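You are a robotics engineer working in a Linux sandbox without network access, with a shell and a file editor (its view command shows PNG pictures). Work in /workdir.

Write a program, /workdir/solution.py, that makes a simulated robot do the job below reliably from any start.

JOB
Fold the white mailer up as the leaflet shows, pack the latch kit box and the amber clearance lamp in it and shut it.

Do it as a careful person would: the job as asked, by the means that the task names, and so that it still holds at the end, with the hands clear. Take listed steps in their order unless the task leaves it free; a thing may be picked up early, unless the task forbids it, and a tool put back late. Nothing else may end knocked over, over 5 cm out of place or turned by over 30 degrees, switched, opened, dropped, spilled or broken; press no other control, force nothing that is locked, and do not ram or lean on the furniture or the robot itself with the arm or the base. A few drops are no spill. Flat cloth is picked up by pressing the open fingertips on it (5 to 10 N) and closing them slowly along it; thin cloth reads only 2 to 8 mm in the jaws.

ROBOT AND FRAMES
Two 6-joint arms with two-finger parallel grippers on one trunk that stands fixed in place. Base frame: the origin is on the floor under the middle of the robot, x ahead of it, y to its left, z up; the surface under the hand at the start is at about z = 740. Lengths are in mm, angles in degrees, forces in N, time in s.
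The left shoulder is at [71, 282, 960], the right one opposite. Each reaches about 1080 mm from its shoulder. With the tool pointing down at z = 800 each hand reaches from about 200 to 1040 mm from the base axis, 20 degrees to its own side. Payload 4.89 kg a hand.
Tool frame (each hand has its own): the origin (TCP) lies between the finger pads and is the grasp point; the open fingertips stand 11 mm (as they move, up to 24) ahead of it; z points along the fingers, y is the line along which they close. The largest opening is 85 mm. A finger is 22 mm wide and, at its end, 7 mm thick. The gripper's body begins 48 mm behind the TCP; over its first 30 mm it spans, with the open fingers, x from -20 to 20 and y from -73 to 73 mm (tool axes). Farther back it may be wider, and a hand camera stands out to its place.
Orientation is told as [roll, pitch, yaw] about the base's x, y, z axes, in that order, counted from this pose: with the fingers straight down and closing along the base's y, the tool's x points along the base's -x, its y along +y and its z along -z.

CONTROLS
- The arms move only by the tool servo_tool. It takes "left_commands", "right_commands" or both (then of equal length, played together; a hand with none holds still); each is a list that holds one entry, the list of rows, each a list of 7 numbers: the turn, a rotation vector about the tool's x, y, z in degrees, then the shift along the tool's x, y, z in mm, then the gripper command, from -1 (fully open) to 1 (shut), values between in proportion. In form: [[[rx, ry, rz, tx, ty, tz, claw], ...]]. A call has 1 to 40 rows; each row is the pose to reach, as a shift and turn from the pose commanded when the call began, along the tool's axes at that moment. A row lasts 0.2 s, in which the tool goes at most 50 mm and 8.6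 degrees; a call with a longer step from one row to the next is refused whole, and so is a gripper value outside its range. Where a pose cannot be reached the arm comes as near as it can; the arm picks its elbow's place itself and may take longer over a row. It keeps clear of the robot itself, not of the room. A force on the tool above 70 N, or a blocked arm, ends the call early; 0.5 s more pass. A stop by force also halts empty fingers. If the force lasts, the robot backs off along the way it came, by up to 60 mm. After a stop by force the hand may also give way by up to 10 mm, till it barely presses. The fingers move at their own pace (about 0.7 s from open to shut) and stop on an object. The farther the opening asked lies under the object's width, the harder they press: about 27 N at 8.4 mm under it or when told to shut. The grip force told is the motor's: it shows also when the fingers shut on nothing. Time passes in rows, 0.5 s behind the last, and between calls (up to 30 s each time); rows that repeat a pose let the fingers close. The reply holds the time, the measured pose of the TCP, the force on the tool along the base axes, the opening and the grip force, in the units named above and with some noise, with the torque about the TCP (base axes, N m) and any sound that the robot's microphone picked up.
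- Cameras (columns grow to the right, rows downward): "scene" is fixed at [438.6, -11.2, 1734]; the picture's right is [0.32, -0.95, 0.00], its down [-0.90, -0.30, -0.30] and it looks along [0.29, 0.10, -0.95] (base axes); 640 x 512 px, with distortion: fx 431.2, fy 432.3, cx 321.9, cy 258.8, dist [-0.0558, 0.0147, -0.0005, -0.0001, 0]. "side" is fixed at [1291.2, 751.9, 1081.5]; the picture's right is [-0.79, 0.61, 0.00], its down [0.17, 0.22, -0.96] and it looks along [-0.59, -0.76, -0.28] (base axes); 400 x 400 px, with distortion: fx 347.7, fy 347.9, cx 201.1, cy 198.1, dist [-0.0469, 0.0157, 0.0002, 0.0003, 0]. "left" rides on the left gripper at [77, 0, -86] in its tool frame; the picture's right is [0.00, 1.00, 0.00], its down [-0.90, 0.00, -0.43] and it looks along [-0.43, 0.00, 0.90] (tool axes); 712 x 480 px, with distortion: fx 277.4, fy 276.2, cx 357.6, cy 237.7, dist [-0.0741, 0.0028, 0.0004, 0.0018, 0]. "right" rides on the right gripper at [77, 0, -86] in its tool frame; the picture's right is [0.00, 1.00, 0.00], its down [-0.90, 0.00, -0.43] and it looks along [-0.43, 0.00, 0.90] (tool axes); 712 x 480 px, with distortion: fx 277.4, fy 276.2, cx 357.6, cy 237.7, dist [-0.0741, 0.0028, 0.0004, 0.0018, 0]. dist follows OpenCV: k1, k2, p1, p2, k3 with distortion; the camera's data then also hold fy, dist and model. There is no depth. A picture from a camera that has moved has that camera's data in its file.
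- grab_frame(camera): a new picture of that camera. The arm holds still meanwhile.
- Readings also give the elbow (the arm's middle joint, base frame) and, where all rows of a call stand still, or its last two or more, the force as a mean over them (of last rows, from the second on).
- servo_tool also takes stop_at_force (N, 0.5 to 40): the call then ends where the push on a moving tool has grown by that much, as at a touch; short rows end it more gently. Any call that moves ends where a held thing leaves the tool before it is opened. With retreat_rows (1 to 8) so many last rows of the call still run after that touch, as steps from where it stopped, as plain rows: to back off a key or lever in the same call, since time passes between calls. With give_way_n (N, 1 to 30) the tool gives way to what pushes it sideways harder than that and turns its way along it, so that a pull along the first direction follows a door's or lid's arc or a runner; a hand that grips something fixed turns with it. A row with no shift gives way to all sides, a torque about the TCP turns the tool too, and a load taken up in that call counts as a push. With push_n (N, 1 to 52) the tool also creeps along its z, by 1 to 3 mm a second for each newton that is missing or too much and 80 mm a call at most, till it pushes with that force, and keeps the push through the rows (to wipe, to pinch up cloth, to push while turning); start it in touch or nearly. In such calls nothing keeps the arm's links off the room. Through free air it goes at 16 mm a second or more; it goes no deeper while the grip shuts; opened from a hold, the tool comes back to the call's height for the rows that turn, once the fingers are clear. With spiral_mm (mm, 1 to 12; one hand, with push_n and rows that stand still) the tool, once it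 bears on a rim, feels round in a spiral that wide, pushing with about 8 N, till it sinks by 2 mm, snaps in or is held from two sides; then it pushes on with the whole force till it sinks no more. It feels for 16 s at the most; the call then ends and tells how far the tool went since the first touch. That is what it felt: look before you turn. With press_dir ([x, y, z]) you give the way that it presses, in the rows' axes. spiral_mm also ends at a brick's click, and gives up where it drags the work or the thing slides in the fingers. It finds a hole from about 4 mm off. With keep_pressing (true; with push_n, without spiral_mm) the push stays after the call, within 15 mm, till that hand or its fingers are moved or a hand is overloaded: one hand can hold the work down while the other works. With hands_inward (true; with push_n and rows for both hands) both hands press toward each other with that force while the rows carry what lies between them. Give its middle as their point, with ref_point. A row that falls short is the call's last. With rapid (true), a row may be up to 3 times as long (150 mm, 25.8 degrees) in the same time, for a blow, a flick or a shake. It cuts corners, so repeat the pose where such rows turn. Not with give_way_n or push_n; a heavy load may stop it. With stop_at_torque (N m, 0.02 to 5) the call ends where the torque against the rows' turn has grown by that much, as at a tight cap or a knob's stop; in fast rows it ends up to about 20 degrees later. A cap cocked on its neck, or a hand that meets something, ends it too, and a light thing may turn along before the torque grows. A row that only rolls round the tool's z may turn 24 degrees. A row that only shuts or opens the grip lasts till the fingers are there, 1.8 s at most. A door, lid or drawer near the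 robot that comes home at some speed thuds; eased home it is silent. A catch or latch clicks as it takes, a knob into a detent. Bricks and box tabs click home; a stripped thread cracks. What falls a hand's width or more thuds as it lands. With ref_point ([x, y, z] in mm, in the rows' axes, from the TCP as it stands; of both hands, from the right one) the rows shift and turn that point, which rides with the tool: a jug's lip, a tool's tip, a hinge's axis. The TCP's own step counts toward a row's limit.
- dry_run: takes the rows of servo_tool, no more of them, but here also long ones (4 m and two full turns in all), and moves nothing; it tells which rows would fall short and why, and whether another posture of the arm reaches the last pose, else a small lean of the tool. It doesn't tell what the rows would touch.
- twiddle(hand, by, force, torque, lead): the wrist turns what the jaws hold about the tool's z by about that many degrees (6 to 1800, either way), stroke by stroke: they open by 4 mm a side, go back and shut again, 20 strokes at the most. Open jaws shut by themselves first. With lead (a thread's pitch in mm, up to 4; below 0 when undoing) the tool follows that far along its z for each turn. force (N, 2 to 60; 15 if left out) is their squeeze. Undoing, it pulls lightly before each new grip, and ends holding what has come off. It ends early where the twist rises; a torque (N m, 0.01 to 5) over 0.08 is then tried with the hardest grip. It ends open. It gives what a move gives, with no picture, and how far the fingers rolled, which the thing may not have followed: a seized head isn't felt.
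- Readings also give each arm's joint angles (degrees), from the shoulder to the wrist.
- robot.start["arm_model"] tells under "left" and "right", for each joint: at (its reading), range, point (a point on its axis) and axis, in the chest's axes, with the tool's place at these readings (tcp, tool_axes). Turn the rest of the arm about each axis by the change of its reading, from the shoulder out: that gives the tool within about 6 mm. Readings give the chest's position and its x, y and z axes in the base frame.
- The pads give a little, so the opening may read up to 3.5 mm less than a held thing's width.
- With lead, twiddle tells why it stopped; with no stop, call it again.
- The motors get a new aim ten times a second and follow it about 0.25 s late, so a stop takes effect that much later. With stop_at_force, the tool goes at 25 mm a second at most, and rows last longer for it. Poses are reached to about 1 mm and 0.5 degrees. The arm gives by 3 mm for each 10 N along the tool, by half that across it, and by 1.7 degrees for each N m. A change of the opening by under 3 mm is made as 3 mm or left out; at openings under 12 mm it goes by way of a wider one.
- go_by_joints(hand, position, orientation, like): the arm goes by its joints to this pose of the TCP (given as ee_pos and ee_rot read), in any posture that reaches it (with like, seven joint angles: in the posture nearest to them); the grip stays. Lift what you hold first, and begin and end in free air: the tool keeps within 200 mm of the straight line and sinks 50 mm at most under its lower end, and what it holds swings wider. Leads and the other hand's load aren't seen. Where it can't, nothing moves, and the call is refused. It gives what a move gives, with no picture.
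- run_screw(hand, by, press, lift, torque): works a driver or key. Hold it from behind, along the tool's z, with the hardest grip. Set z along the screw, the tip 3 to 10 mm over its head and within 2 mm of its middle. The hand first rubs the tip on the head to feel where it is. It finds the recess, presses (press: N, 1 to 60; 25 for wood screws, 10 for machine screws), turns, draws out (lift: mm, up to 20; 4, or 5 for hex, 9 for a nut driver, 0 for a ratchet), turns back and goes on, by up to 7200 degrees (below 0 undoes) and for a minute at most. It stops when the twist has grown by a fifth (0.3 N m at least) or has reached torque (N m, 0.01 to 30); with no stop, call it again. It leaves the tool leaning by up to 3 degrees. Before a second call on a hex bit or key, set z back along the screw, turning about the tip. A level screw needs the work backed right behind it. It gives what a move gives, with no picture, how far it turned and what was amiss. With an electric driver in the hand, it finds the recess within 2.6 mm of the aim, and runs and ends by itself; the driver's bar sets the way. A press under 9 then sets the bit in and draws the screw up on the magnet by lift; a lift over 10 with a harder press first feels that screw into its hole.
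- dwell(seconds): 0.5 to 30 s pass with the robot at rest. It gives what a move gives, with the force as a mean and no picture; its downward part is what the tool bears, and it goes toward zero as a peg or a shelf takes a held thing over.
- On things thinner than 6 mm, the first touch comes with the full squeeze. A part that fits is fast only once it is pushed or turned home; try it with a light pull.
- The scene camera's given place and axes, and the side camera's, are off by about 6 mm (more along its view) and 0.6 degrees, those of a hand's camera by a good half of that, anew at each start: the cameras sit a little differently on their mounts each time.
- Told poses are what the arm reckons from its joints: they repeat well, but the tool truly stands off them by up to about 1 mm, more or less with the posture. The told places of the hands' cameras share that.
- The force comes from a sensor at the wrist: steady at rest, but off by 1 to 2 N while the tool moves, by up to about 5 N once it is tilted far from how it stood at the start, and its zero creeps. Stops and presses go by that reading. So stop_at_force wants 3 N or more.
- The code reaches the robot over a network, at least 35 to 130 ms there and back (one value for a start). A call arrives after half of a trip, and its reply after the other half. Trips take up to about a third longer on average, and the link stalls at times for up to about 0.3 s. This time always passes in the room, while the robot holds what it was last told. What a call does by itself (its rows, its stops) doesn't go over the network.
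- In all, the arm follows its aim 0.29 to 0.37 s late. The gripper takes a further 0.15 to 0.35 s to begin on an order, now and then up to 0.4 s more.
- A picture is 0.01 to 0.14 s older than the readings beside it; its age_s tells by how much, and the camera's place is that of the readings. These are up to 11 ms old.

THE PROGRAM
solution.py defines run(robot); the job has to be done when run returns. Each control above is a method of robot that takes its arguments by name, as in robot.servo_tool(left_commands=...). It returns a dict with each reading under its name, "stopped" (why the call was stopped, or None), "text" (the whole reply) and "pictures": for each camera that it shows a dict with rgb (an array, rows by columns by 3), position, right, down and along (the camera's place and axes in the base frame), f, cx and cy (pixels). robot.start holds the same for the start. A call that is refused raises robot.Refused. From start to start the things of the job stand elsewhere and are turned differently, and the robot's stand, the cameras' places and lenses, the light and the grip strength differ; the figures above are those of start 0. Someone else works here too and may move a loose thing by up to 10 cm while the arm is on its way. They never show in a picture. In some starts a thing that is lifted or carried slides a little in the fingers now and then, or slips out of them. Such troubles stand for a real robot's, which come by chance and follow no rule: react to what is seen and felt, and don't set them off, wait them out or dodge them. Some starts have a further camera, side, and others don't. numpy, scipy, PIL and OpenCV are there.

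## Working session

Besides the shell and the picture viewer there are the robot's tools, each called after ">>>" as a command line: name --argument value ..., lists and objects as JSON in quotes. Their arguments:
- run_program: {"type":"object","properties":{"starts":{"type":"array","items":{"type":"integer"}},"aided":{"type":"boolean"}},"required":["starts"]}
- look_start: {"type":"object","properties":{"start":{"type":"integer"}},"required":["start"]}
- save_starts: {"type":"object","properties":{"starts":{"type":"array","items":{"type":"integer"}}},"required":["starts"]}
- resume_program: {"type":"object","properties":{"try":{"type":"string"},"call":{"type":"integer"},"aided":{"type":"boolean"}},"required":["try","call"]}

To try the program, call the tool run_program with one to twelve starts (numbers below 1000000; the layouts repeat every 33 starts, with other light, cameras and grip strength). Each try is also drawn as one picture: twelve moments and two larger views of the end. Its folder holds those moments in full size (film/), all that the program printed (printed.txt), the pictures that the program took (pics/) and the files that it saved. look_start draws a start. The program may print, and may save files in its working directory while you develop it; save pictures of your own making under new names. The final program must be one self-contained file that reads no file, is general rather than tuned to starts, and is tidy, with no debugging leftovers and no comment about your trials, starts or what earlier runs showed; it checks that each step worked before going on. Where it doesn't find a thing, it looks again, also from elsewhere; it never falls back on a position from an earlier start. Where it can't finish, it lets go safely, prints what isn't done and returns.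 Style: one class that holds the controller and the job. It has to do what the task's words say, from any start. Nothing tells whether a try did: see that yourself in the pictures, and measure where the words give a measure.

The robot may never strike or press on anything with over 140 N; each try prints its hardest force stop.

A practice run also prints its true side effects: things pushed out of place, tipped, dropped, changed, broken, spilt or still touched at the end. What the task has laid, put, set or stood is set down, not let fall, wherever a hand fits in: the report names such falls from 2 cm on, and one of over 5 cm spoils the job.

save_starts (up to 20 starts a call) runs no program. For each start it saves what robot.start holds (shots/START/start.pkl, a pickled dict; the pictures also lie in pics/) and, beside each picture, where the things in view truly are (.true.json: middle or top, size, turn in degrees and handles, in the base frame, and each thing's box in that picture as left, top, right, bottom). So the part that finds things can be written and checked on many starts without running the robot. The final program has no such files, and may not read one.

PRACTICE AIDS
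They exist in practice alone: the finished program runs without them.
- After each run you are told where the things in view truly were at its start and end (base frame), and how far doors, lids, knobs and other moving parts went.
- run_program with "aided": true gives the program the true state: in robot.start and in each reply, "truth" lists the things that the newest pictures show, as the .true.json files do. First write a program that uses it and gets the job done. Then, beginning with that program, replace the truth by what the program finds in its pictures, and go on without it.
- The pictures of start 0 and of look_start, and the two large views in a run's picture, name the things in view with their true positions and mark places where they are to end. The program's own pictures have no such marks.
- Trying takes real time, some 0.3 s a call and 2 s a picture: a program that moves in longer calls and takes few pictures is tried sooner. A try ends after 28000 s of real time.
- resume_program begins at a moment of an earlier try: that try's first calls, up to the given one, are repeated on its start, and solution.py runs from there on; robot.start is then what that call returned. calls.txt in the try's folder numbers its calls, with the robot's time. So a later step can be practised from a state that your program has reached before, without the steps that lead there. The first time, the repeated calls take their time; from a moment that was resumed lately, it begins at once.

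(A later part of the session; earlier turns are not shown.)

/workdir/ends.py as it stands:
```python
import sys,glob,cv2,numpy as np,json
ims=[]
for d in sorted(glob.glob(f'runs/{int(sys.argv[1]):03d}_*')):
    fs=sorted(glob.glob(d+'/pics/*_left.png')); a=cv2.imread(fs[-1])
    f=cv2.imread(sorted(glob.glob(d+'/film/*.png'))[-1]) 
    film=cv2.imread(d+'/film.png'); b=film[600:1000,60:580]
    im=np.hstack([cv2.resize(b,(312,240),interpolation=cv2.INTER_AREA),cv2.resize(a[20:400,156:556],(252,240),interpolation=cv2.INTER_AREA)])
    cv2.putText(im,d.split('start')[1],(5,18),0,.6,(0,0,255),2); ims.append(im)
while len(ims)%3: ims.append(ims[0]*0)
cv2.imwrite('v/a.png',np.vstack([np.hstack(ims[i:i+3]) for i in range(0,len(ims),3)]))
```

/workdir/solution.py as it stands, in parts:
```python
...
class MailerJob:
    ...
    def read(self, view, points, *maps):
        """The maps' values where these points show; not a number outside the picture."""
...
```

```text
truly, at the start (base frame, mm): white mailer middle [755.0, 202.0, 741.0], turned -123.0 degrees; latch kit box middle [1004.0, 306.0, 749.0], turned -152.0 degrees; white mailer inside top [758.0, 200.0, 743.0], turned -123.0 degrees; amber clearance lamp middle [530.0, -93.0, 749.0], turned -147.0 degrees; white mailer right inner wall middle [649.0, 39.0, 741.0], turned to 0.0 degrees (shut 90.0, open 0.0); white mailer right wall top middle [668.0, 68.0, 741.0], turned to 0.0 degrees (shut 90.0, open 0.0); white mailer left front ear middle [746.0, 343.0, 741.0], turned to -0.0 degrees (shut 90.0, open 0.0); white mailer front wall middle [683.0, 248.0, 741.0], turned to 0.0 degrees (shut 90.0, open 0.0); white mailer right outer wall middle [687.0, 97.0, 741.0], turned to -0.0 degrees (shut 90.0, open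 0.0); white mailer right back ear middle [763.0, 61.0, 741.0], turned to 0.0 degrees (shut 90.0, open 0.0); white mailer right front ear middle [622.0, 152.0, 741.0], turned to -0.0 degrees (shut 90.0, open 0.0); white mailer left outer wall middle [823.0, 307.0, 741.0], turned to -0.0 degrees (shut 90.0, open 0.0); white mailer right lid wing middle [840.0, 21.0, 741.0], turned to 0.0 degrees (shut 90.0, open 0.0); white mailer left wall top middle [842.0, 336.0, 741.0], turned to 0.0 degrees (shut 90.0, open 0.0); white mailer left inner wall middle [861.0, 365.0, 741.0], turned to 0.0 degrees (shut 90.0, open 0.0); brown bullet plug middle [656.0, -372.0, 746.0], turned 45.0 degrees
truly, at the end (base frame, mm): white mailer middle [661.0, -5.0, 741.0], turned -105.0 degrees; latch kit box middle [674.0, 29.0, 752.0], turned 165.0 degrees; white mailer inside top [665.0, -6.0, 743.0], turned -105.0 degrees; amber clearance lamp middle [658.0, -29.0, 752.0], turned 164.0 degrees; green bullet plug middle [595.0, -434.0, 746.0], turned 45.0 degrees; green bullet plug middle [617.0, -411.0, 746.0], turned 45.0 degrees; brown bullet plug middle [634.0, -395.0, 746.0], turned 45.0 degrees; brown bullet plug middle [656.0, -372.0, 746.0], turned 45.0 degrees; green test lead middle [696.0, -512.0, 742.0]; white mailer right wall top middle [637.0, -92.0, 804.0], turned to 93.0 degrees (shut 90.0, open 0.0); white mailer right front ear middle [608.0, -84.0, 772.0], turned to 89.5 degrees (shut 90.0, open 0.0); white mailer right outer wall middle [636.0, -95.0, 773.0], turned to 89.6 degrees (shut 90.0, open 0.0); brown test lead middle [734.0, -473.0, 742.0]
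truly, parts that move: white mailer right inner wall turns from 90 (shut) to 0 (open) degrees: 0 at the start, 0 to 109.7 on the way, 86.4 at the end; white mailer right wall top turns from 90 (shut) to 0 (open) degrees: 0 at the start, -0.1 to 98.7 on the way, 93 at the end; white mailer left front ear turns from 90 (shut) to 0 (open) degrees: -0 at the start, -35.8 to 146.4 on the way, 89.5 at the end; white mailer front wall turns from 90 (shut) to 0 (open) degrees: 0 at the start, 0 to 150.6 on the way, 89.4 at the end; white mailer right outer wall turns from 90 (shut) to 0 (open) degrees: -0 at the start, -0 to 90.4 on the way, 89.6 at the end; white mailer right back ear turns from 90 (shut) to 0 (open) degrees: 0 at the start, -49.2 to 148.1 on the way, 89.5 at the end; white mailer right front ear turns from 90 (shut) to 0 (open) degrees: -0 at the start, -35.8 to 145 on the way, 89.5 at the end; white mailer left outer wall turns from 90 (shut) to 0 (open) degrees: -0 at the start, -0.1 to 90.4 on the way, 89.6 at the end
The mailer is folded, packed and shut.

start 7951: the program ran to its end; ended at 1161 s after 603 calls; force stops 0; side effects: none; picture: runs/118_start7951/film.png
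truly, at the start (base frame, mm): white mailer middle [706.0, 163.0, 741.0], turned -117.0 degrees; latch kit box middle [968.0, 301.0, 749.0], turned -153.0 degrees; white mailer inside top [710.0, 161.0, 743.0], turned -117.0 degrees; amber clearance lamp middle [507.0, -128.0, 749.0], turned -153.0 degrees; white mailer right inner wall middle [618.0, -10.0, 741.0], turned to 0.0 degrees (shut 90.0, open 0.0); white mailer right wall top middle [634.0, 21.0, 741.0], turned to 0.0 degrees (shut 90.0, open 0.0); white mailer left front ear middle [682.0, 303.0, 741.0], turned to -0.0 degrees (shut 90.0, open 0.0); white mailer right outer wall middle [649.0, 52.0, 741.0], turned to -0.0 degrees (shut 90.0, open 0.0); white mailer front wall middle [630.0, 202.0, 741.0], turned to -0.0 degrees (shut 90.0, open 0.0); white mailer right front ear middle [580.0, 100.0, 741.0], turned to -0.0 degrees (shut 90.0, open 0.0); white mailer right back ear middle [730.0, 24.0, 741.0], turned to 0.0 degrees (shut 90.0, open 0.0); white mailer left outer wall middle [762.0, 275.0, 741.0], turned to -0.0 degrees (shut 90.0, open 0.0); white mailer left wall top middle [778.0, 306.0, 741.0], turned to 0.0 degrees (shut 90.0, open 0.0); white mailer left inner wall middle [794.0, 336.0, 741.0], turned to 0.0 degrees (shut 90.0, open 0.0); white mailer right lid wing middle [810.0, -7.0, 741.0], turned to 0.0 degrees (shut 90.0, open 0.0); white mailer back wall middle [782.0, 125.0, 741.0], turned to -0.0 degrees (shut 90.0, open 0.0)
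truly, at the end (base frame, mm): white mailer middle [663.0, 2.0, 741.0], turned -105.0 degrees; latch kit box middle [675.0, 40.0, 752.0], turned 168.0 degrees; white mailer inside top [667.0, 1.0, 743.0], turned -105.0 degrees; amber clearance lamp middle [659.0, -22.0, 752.0], turned 166.0 degrees; green bullet plug middle [595.0, -434.0, 746.0], turned 45.0 degrees; green bullet plug middle [617.0, -411.0, 746.0], turned 45.0 degrees; brown bullet plug middle [634.0, -395.0, 746.0], turned 45.0 degrees; brown bullet plug middle [656.0, -372.0, 746.0], turned 45.0 degrees; green test lead middle [696.0, -512.0, 742.0]; white mailer right wall top middle [640.0, -86.0, 804.0], turned to 93.5 degrees (shut 90.0, open 0.0); white mailer right front ear middle [611.0, -78.0, 772.0], turned to 89.5 degrees (shut 90.0, open 0.0); brown test lead middle [734.0, -473.0, 742.0]
truly, parts that move: white mailer right inner wall turns from 90 (shut) to 0 (open) degrees: 0 at the start, 0 to 101 on the way, 85.8 at the end; white mailer right wall top turns from 90 (shut) to 0 (open) degrees: 0 at the start, 0 to 99 on the way, 93.5 at the end; white mailer left front ear turns from 90 (shut) to 0 (open) degrees: -0 at the start, -34.7 to 146.2 on the way, 89.5 at the end; white mailer right outer wall turns from 90 (shut) to 0 (open) degrees: -0 at the start, -0.1 to 90.4 on the way, 89.6 at the end; white mailer front wall turns from 90 (shut) to 0 (open) degrees: -0 at the start, -0 to 150.2 on the way, 89.4 at the end; white mailer right front ear turns from 90 (shut) to 0 (open) degrees: -0 at the start, -34.7 to 145.5 on the way, 89.5 at the end; white mailer right back ear turns from 90 (shut) to 0 (open) degrees: 0 at the start, -56.7 to 148.8 on the way, 89.5 at the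 end; white mailer left outer wall turns from 90 (shut) to 0 (open) degrees: -0 at the start, -0.1 to 90.4 on the way, 89.6 at the end
The mailer is folded, packed and shut.

start 7968: the program ran to its end; ended at 1143 s after 621 calls; force stops 0; side effects: none; picture: runs/118_start7968/film.png
truly, at the start (base frame, mm): white mailer middle [687.0, 87.0, 741.0], turned -149.0 degrees; latch kit box middle [980.0, 306.0, 749.0], turned -155.0 degrees; white mailer inside top [689.0, 83.0, 743.0], turned -149.0 degrees; amber clearance lamp middle [518.0, -124.0, 749.0], turned -149.0 degrees; white mailer right inner wall middle [521.0, -14.0, 741.0], turned to 0.0 degrees (shut 90.0, open 0.0); white mailer right back ear middle [633.0, -44.0, 741.0], turned to 0.0 degrees (shut 90.0, open 0.0); white mailer right wall top middle [550.0, 4.0, 741.0], turned to 0.0 degrees (shut 90.0, open 0.0); white mailer right lid wing middle [685.0, -113.0, 741.0], turned to 0.0 degrees (shut 90.0, open 0.0); white mailer right outer wall middle [580.0, 22.0, 741.0], turned to -0.0 degrees (shut 90.0, open 0.0); white mailer right front ear middle [546.0, 99.0, 741.0], turned to -0.0 degrees (shut 90.0, open 0.0); white mailer back wall middle [731.0, 14.0, 741.0], turned to -0.0 degrees (shut 90.0, open 0.0); white mailer lid middle [775.0, -58.0, 741.0], turned to -0.0 degrees (shut 90.0, open 0.0); white mailer left front ear middle [740.0, 218.0, 741.0], turned to -0.0 degrees (shut 90.0, open 0.0); white mailer front wall middle [642.0, 160.0, 741.0], turned to 0.0 degrees (shut 90.0, open 0.0); white mailer tuck flap middle [817.0, -126.0, 741.0], turned to -0.0 degrees (shut 90.0, open 0.0); brown bullet plug middle [656.0, -372.0, 746.0], turned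 45.0 degrees
truly, at the end (base frame, mm): white mailer middle [676.0, 21.0, 741.0], turned -105.0 degrees; latch kit box middle [690.0, 60.0, 752.0], turned 167.0 degrees; white mailer inside top [680.0, 20.0, 743.0], turned -105.0 degrees; amber clearance lamp middle [673.0, -5.0, 752.0], turned 164.0 degrees; green bullet plug middle [595.0, -434.0, 746.0], turned 45.0 degrees; green bullet plug middle [617.0, -411.0, 746.0], turned 45.0 degrees; brown bullet plug middle [634.0, -395.0, 746.0], turned 45.0 degrees; brown bullet plug middle [656.0, -372.0, 746.0], turned 45.0 degrees; green test lead middle [696.0, -512.0, 742.0]; brown test lead middle [734.0, -473.0, 742.0]
truly, parts that move: white mailer right inner wall turns from 90 (shut) to 0 (open) degrees: 0 at the start, 0 to 110.2 on the way, 86.6 at the end; white mailer right back ear turns from 90 (shut) to 0 (open) degrees: 0 at the start, -51.3 to 147.8 on the way, 89.5 at the end; white mailer right wall top turns from 90 (shut) to 0 (open) degrees: 0 at the start, 0 to 98.8 on the way, 92.8 at the end; white mailer right lid wing turns from 90 (shut) to 0 (open) degrees: 0 at the start, -0.2 to 160 on the way, 94.3 at the end; white mailer right outer wall turns from 90 (shut) to 0 (open) degrees: -0 at the start, -0 to 90.4 on the way, 89.6 at the end; white mailer right front ear turns from 90 (shut) to 0 (open) degrees: -0 at the start, -32.3 to 144.7 on the way, 89.5 at the end; white mailer back wall turns from 90 (shut) to 0 (open) degrees: -0 at the start, -0 to 154.4 on the way, 91 at the end; white mailer lid turns from 90 (shut) to 0 (open) degrees: -0 at the start, -24.9 to 91.5 on the way, 91.4 at the end
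Trouble: something is in the way of the right hand
The mailer is folded, packed and shut.
```

```bash
cd /workdir && cmp solution.py runs/118_start7968/solution.py && echo "solution.py is the file of batch 118" && python3 ends.py 118 && for s in 7771 7968 7627 7915; do echo "## $s"; python3 - $s <<'E'
import sys,glob
d=f'runs/118_start{sys.argv[1]}'
calls=[l.split() for l in open(d+'/calls.txt')]
fs=[f for f in sorted(glob.glob(d+'/pics/*.png')) if '/000_' not in f]
g=[c for c in calls if c[3]=='grab_frame']
dr=[float(c[1]) for c in calls if c[3]=='dry_run']
print('dry runs at',[round(t) for t in dr], 'pictures',len(fs),len(g))
if sys.argv[1] in ('7771','7968'):
    print(' '.join(f"{i}:{f.split('_')[-1][0]}@{float(c[1]):.0f}" for i,(f,c) in enumerate(zip(fs,g)) if any(-4<float(c[1])-t<12 for t in dr[:-2])))
E
done
```

```text
solution.py is the file of batch 118
## 7771
dry runs at [11, 15, 26, 31, 34, 45, 50, 54, 833, 836, 852, 856, 876, 878, 959, 963, 1239, 1243] pictures 187 187
3:s@11 4:s@11 5:r@14 6:s@31 7:r@34 8:s@50 9:r@54 117:s@830 118:l@836 119:l@847 120:r@847 121:s@847 122:s@863 129:s@874 130:l@878 131:l@886 132:r@886 133:s@887 146:s@958 147:r@963 148:l@972 149:r@973 150:s@973
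## 7968
dry runs at [11, 14, 757, 760, 842, 845, 850, 854, 865, 868, 1134, 1138] pictures 174 174
3:s@10 4:s@10 5:r@14 113:s@756 114:l@760 115:l@770 116:r@770 117:s@770 130:s@840 131:r@845 132:s@860 133:s@863 134:r@867 135:l@876 136:r@876 137:s@877
## 7627
dry runs at [10, 14, 832, 835, 913, 916, 1177, 1182] pictures 181 181
## 7915
dry runs at [11, 14, 813, 816, 894, 897, 1159, 1163] pictures 177 177
```

View /workdir/v/a.png

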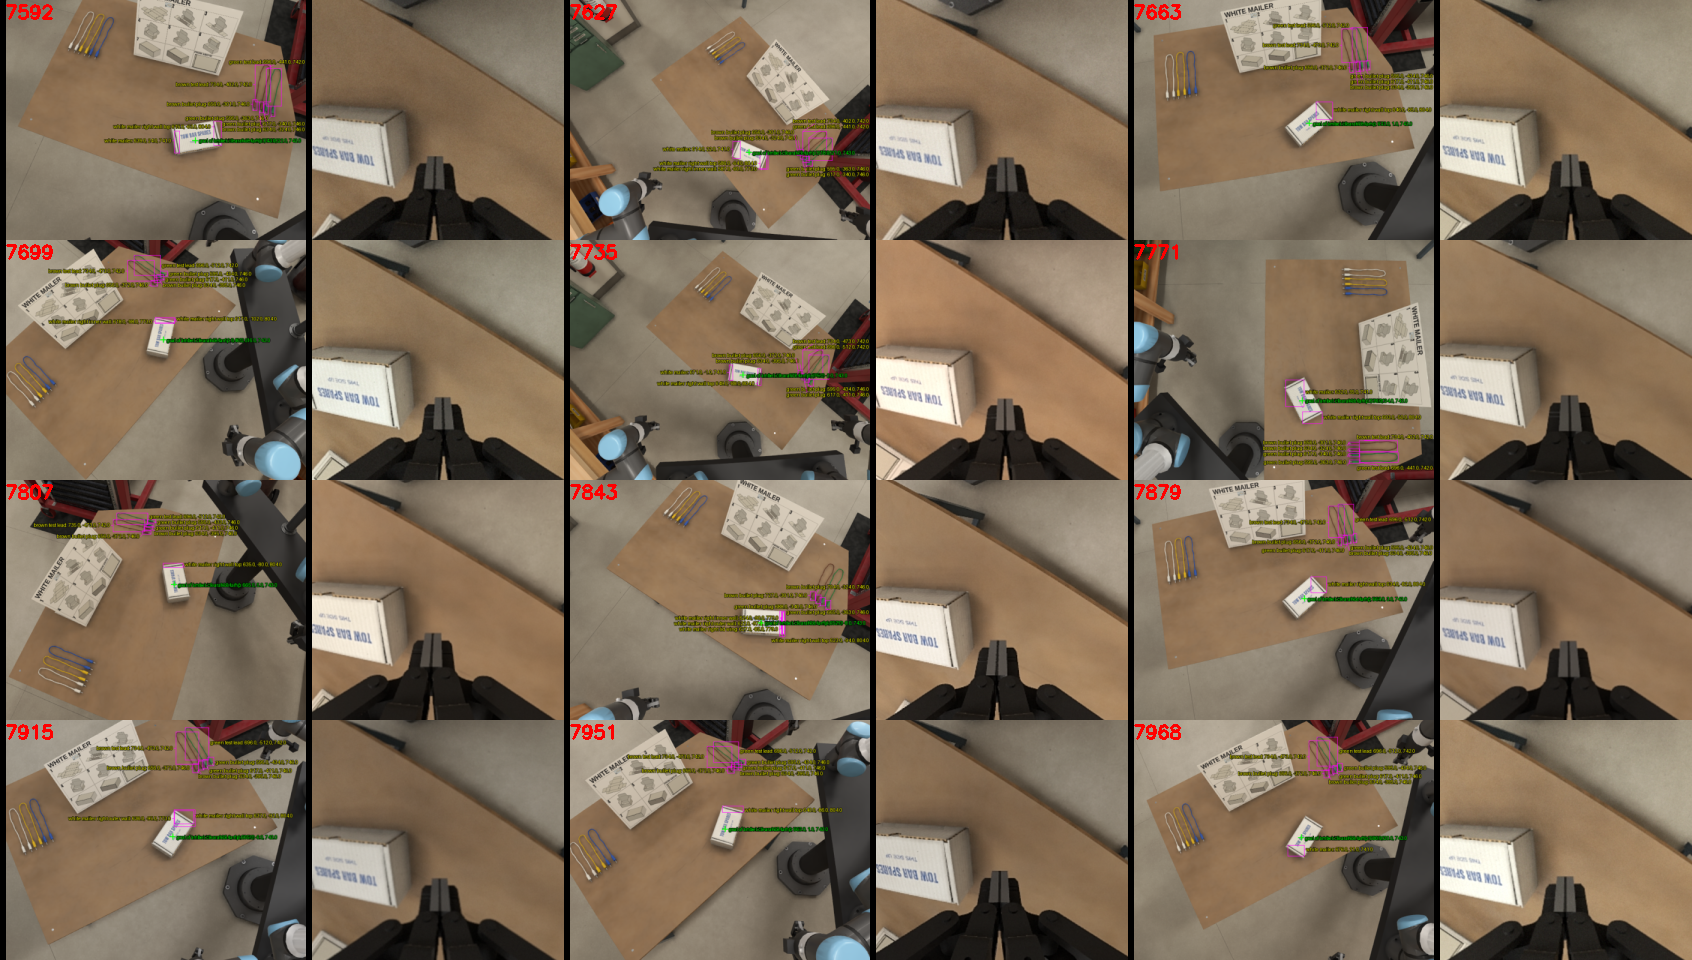

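```bash
cd /workdir && cmp solution.py old/solution_117.py && echo same && python3 -c "import ast;t=ast.parse(open('solution.py').read());print([ (type(n).__name__, getattr(n,'name','')) for n in t.body if isinstance(n,(ast.ClassDef,ast.FunctionDef))])" && wc -l solution.py && grep -nE "open\(|truth|pickle|imwrite|imread|\.save" solution.py; ls -d */118* 2>/dev/null; cat mont.py | head -30
```

```text
same
[('FunctionDef', 'vec'), ('FunctionDef', 'unit'), ('FunctionDef', 'sin'), ('FunctionDef', 'cos'), ('FunctionDef', 'rot'), ('FunctionDef', 'span'), ('FunctionDef', 'lean'), ('FunctionDef', 'aim'), ('FunctionDef', 'tilted'), ('FunctionDef', 'mirror'), ('FunctionDef', 'ahead'), ('FunctionDef', 'sag'), ('FunctionDef', 'hinged'), ('FunctionDef', 'against'), ('FunctionDef', 'draw_panels'), ('ClassDef', 'MailerJob'), ('FunctionDef', 'run')]
1249 solution.py
1159:    def reopen(self):
1176:        if self.folds['lid'] > 15 and not self.reopen() or self.folds['tuck flap'] < 60 and not self.press_flap():
runs/118_start7592
runs/118_start7627
runs/118_start7663
runs/118_start7699
runs/118_start7735
runs/118_start7771
runs/118_start7807
runs/118_start7843
runs/118_start7879
runs/118_start7915
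runs/118_start7951
runs/118_start7968
import sys,cv2,numpy as np,glob
# mont.py run out cols scale pattern-or-names
r,_,n=sys.argv[1].partition('/'); run=glob.glob(f'/workdir/runs/{int(r):03d}_*{n and "start"+n}')[0]; cols=int(sys.argv[2]); sc=float(sys.argv[3])
fs=sorted(glob.glob(run+'/pics/*.png')); fs=[f for f in fs if '/000_' not in f]
sel=sys.argv[4] if len(sys.argv)>4 else ':'
if sel=='film': fs=sorted(glob.glob(run+'/film/*.png'))
elif ':' in sel: fs=eval(f'fs[{sel}]')
else: fs=[fs[int(k)] for k in sel.split(',')]
ims=[]
for f in fs:
    im=cv2.imread(f)
    if 'side' in f: im=cv2.resize(im[110:330,40:366],(712,480),interpolation=cv2.INTER_CUBIC)
    if 'scene' in f and len(sys.argv)>5:
        x,y=map(int,sys.argv[5].split(',')); im=cv2.resize(im[y-100:y+100,x-148:x+148],(712,480),interpolation=cv2.INTER_CUBIC)
    c=np.zeros((480,712,3),'u1'); im=im[:480,:712]; c[:im.shape[0],:im.shape[1]]=im
    c=cv2.resize(c,None,fx=sc,fy=sc,interpolation=cv2.INTER_AREA); cv2.putText(c,f.split('/')[-1][:-4],(5,18),0,.6,(0,0,255),2); ims.append(c)
while len(ims)%cols: ims.append(ims[0]*0)
cv2.imwrite('/workdir/v/a.png',np.vstack([np.hstack(ims[i:i+cols]) for i in range(0,len(ims),cols)]))
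```

```bash
cd /workdir && for s in 7968 7771; do d=$(ls -d */118/$s */*118*/$s 2>/dev/null | head -1); echo "== $s $d"; cat $d/printed.txt | head -30; done
```

```text
== 7968 
== 7771 cat: /printed.txt: No such file or directory
cat: /printed.txt: No such file or directory
```

```bash
cd /workdir && for s in 7968 7771; do echo "== $s"; head -30 runs/118_start$s/printed.txt; done; python3 mont.py 118/7968 4 0.5 130,131,132,134 && cp v/a.png v/a1.png && python3 mont.py 118/7771 4 0.5 5,6,8,122 && python3 -c "
import cv2,numpy as np
cv2.imwrite('v/b.png',np.vstack([cv2.imread('v/a1.png'),cv2.imread('v/a.png')]))"
```

```text
== 7968
Trouble: something is in the way of the right hand
The mailer is folded, packed and shut.
== 7771
Trouble: stopped in row 7 (right hand): the held thing left the tool; the commanded pose is now the measured one
Trouble: stopped in row 4 (right hand): the held thing left the tool; the commanded pose is now the measured one
Trouble: stopped in row 8 (left hand): the held thing left the tool; the commanded pose is now the measured one
The mailer is folded, packed and shut.
```

View /workdir/v/b.png

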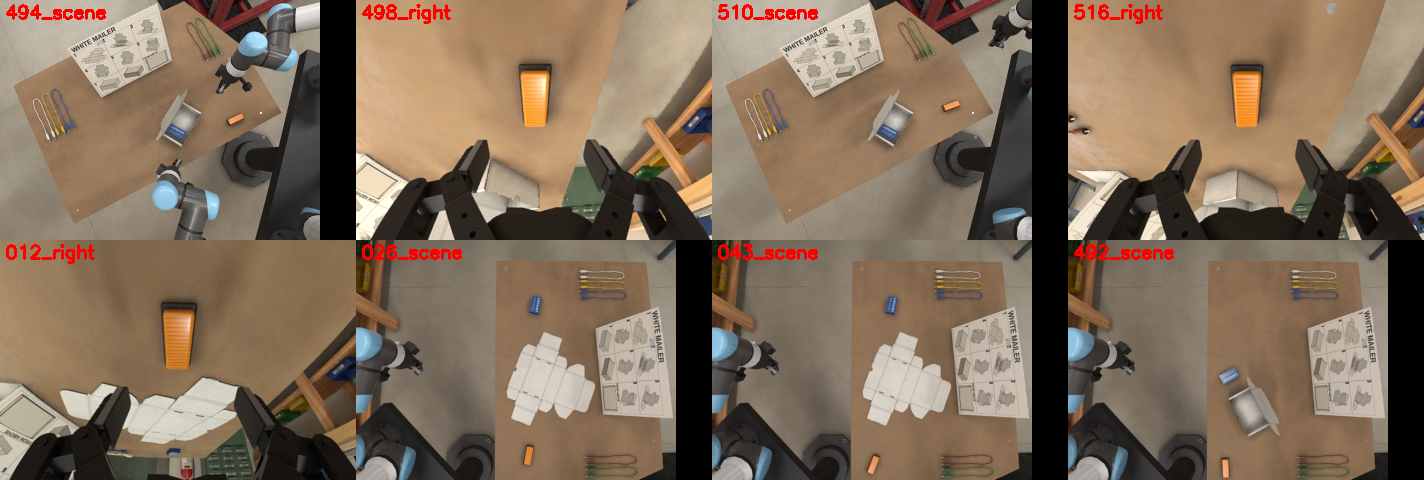

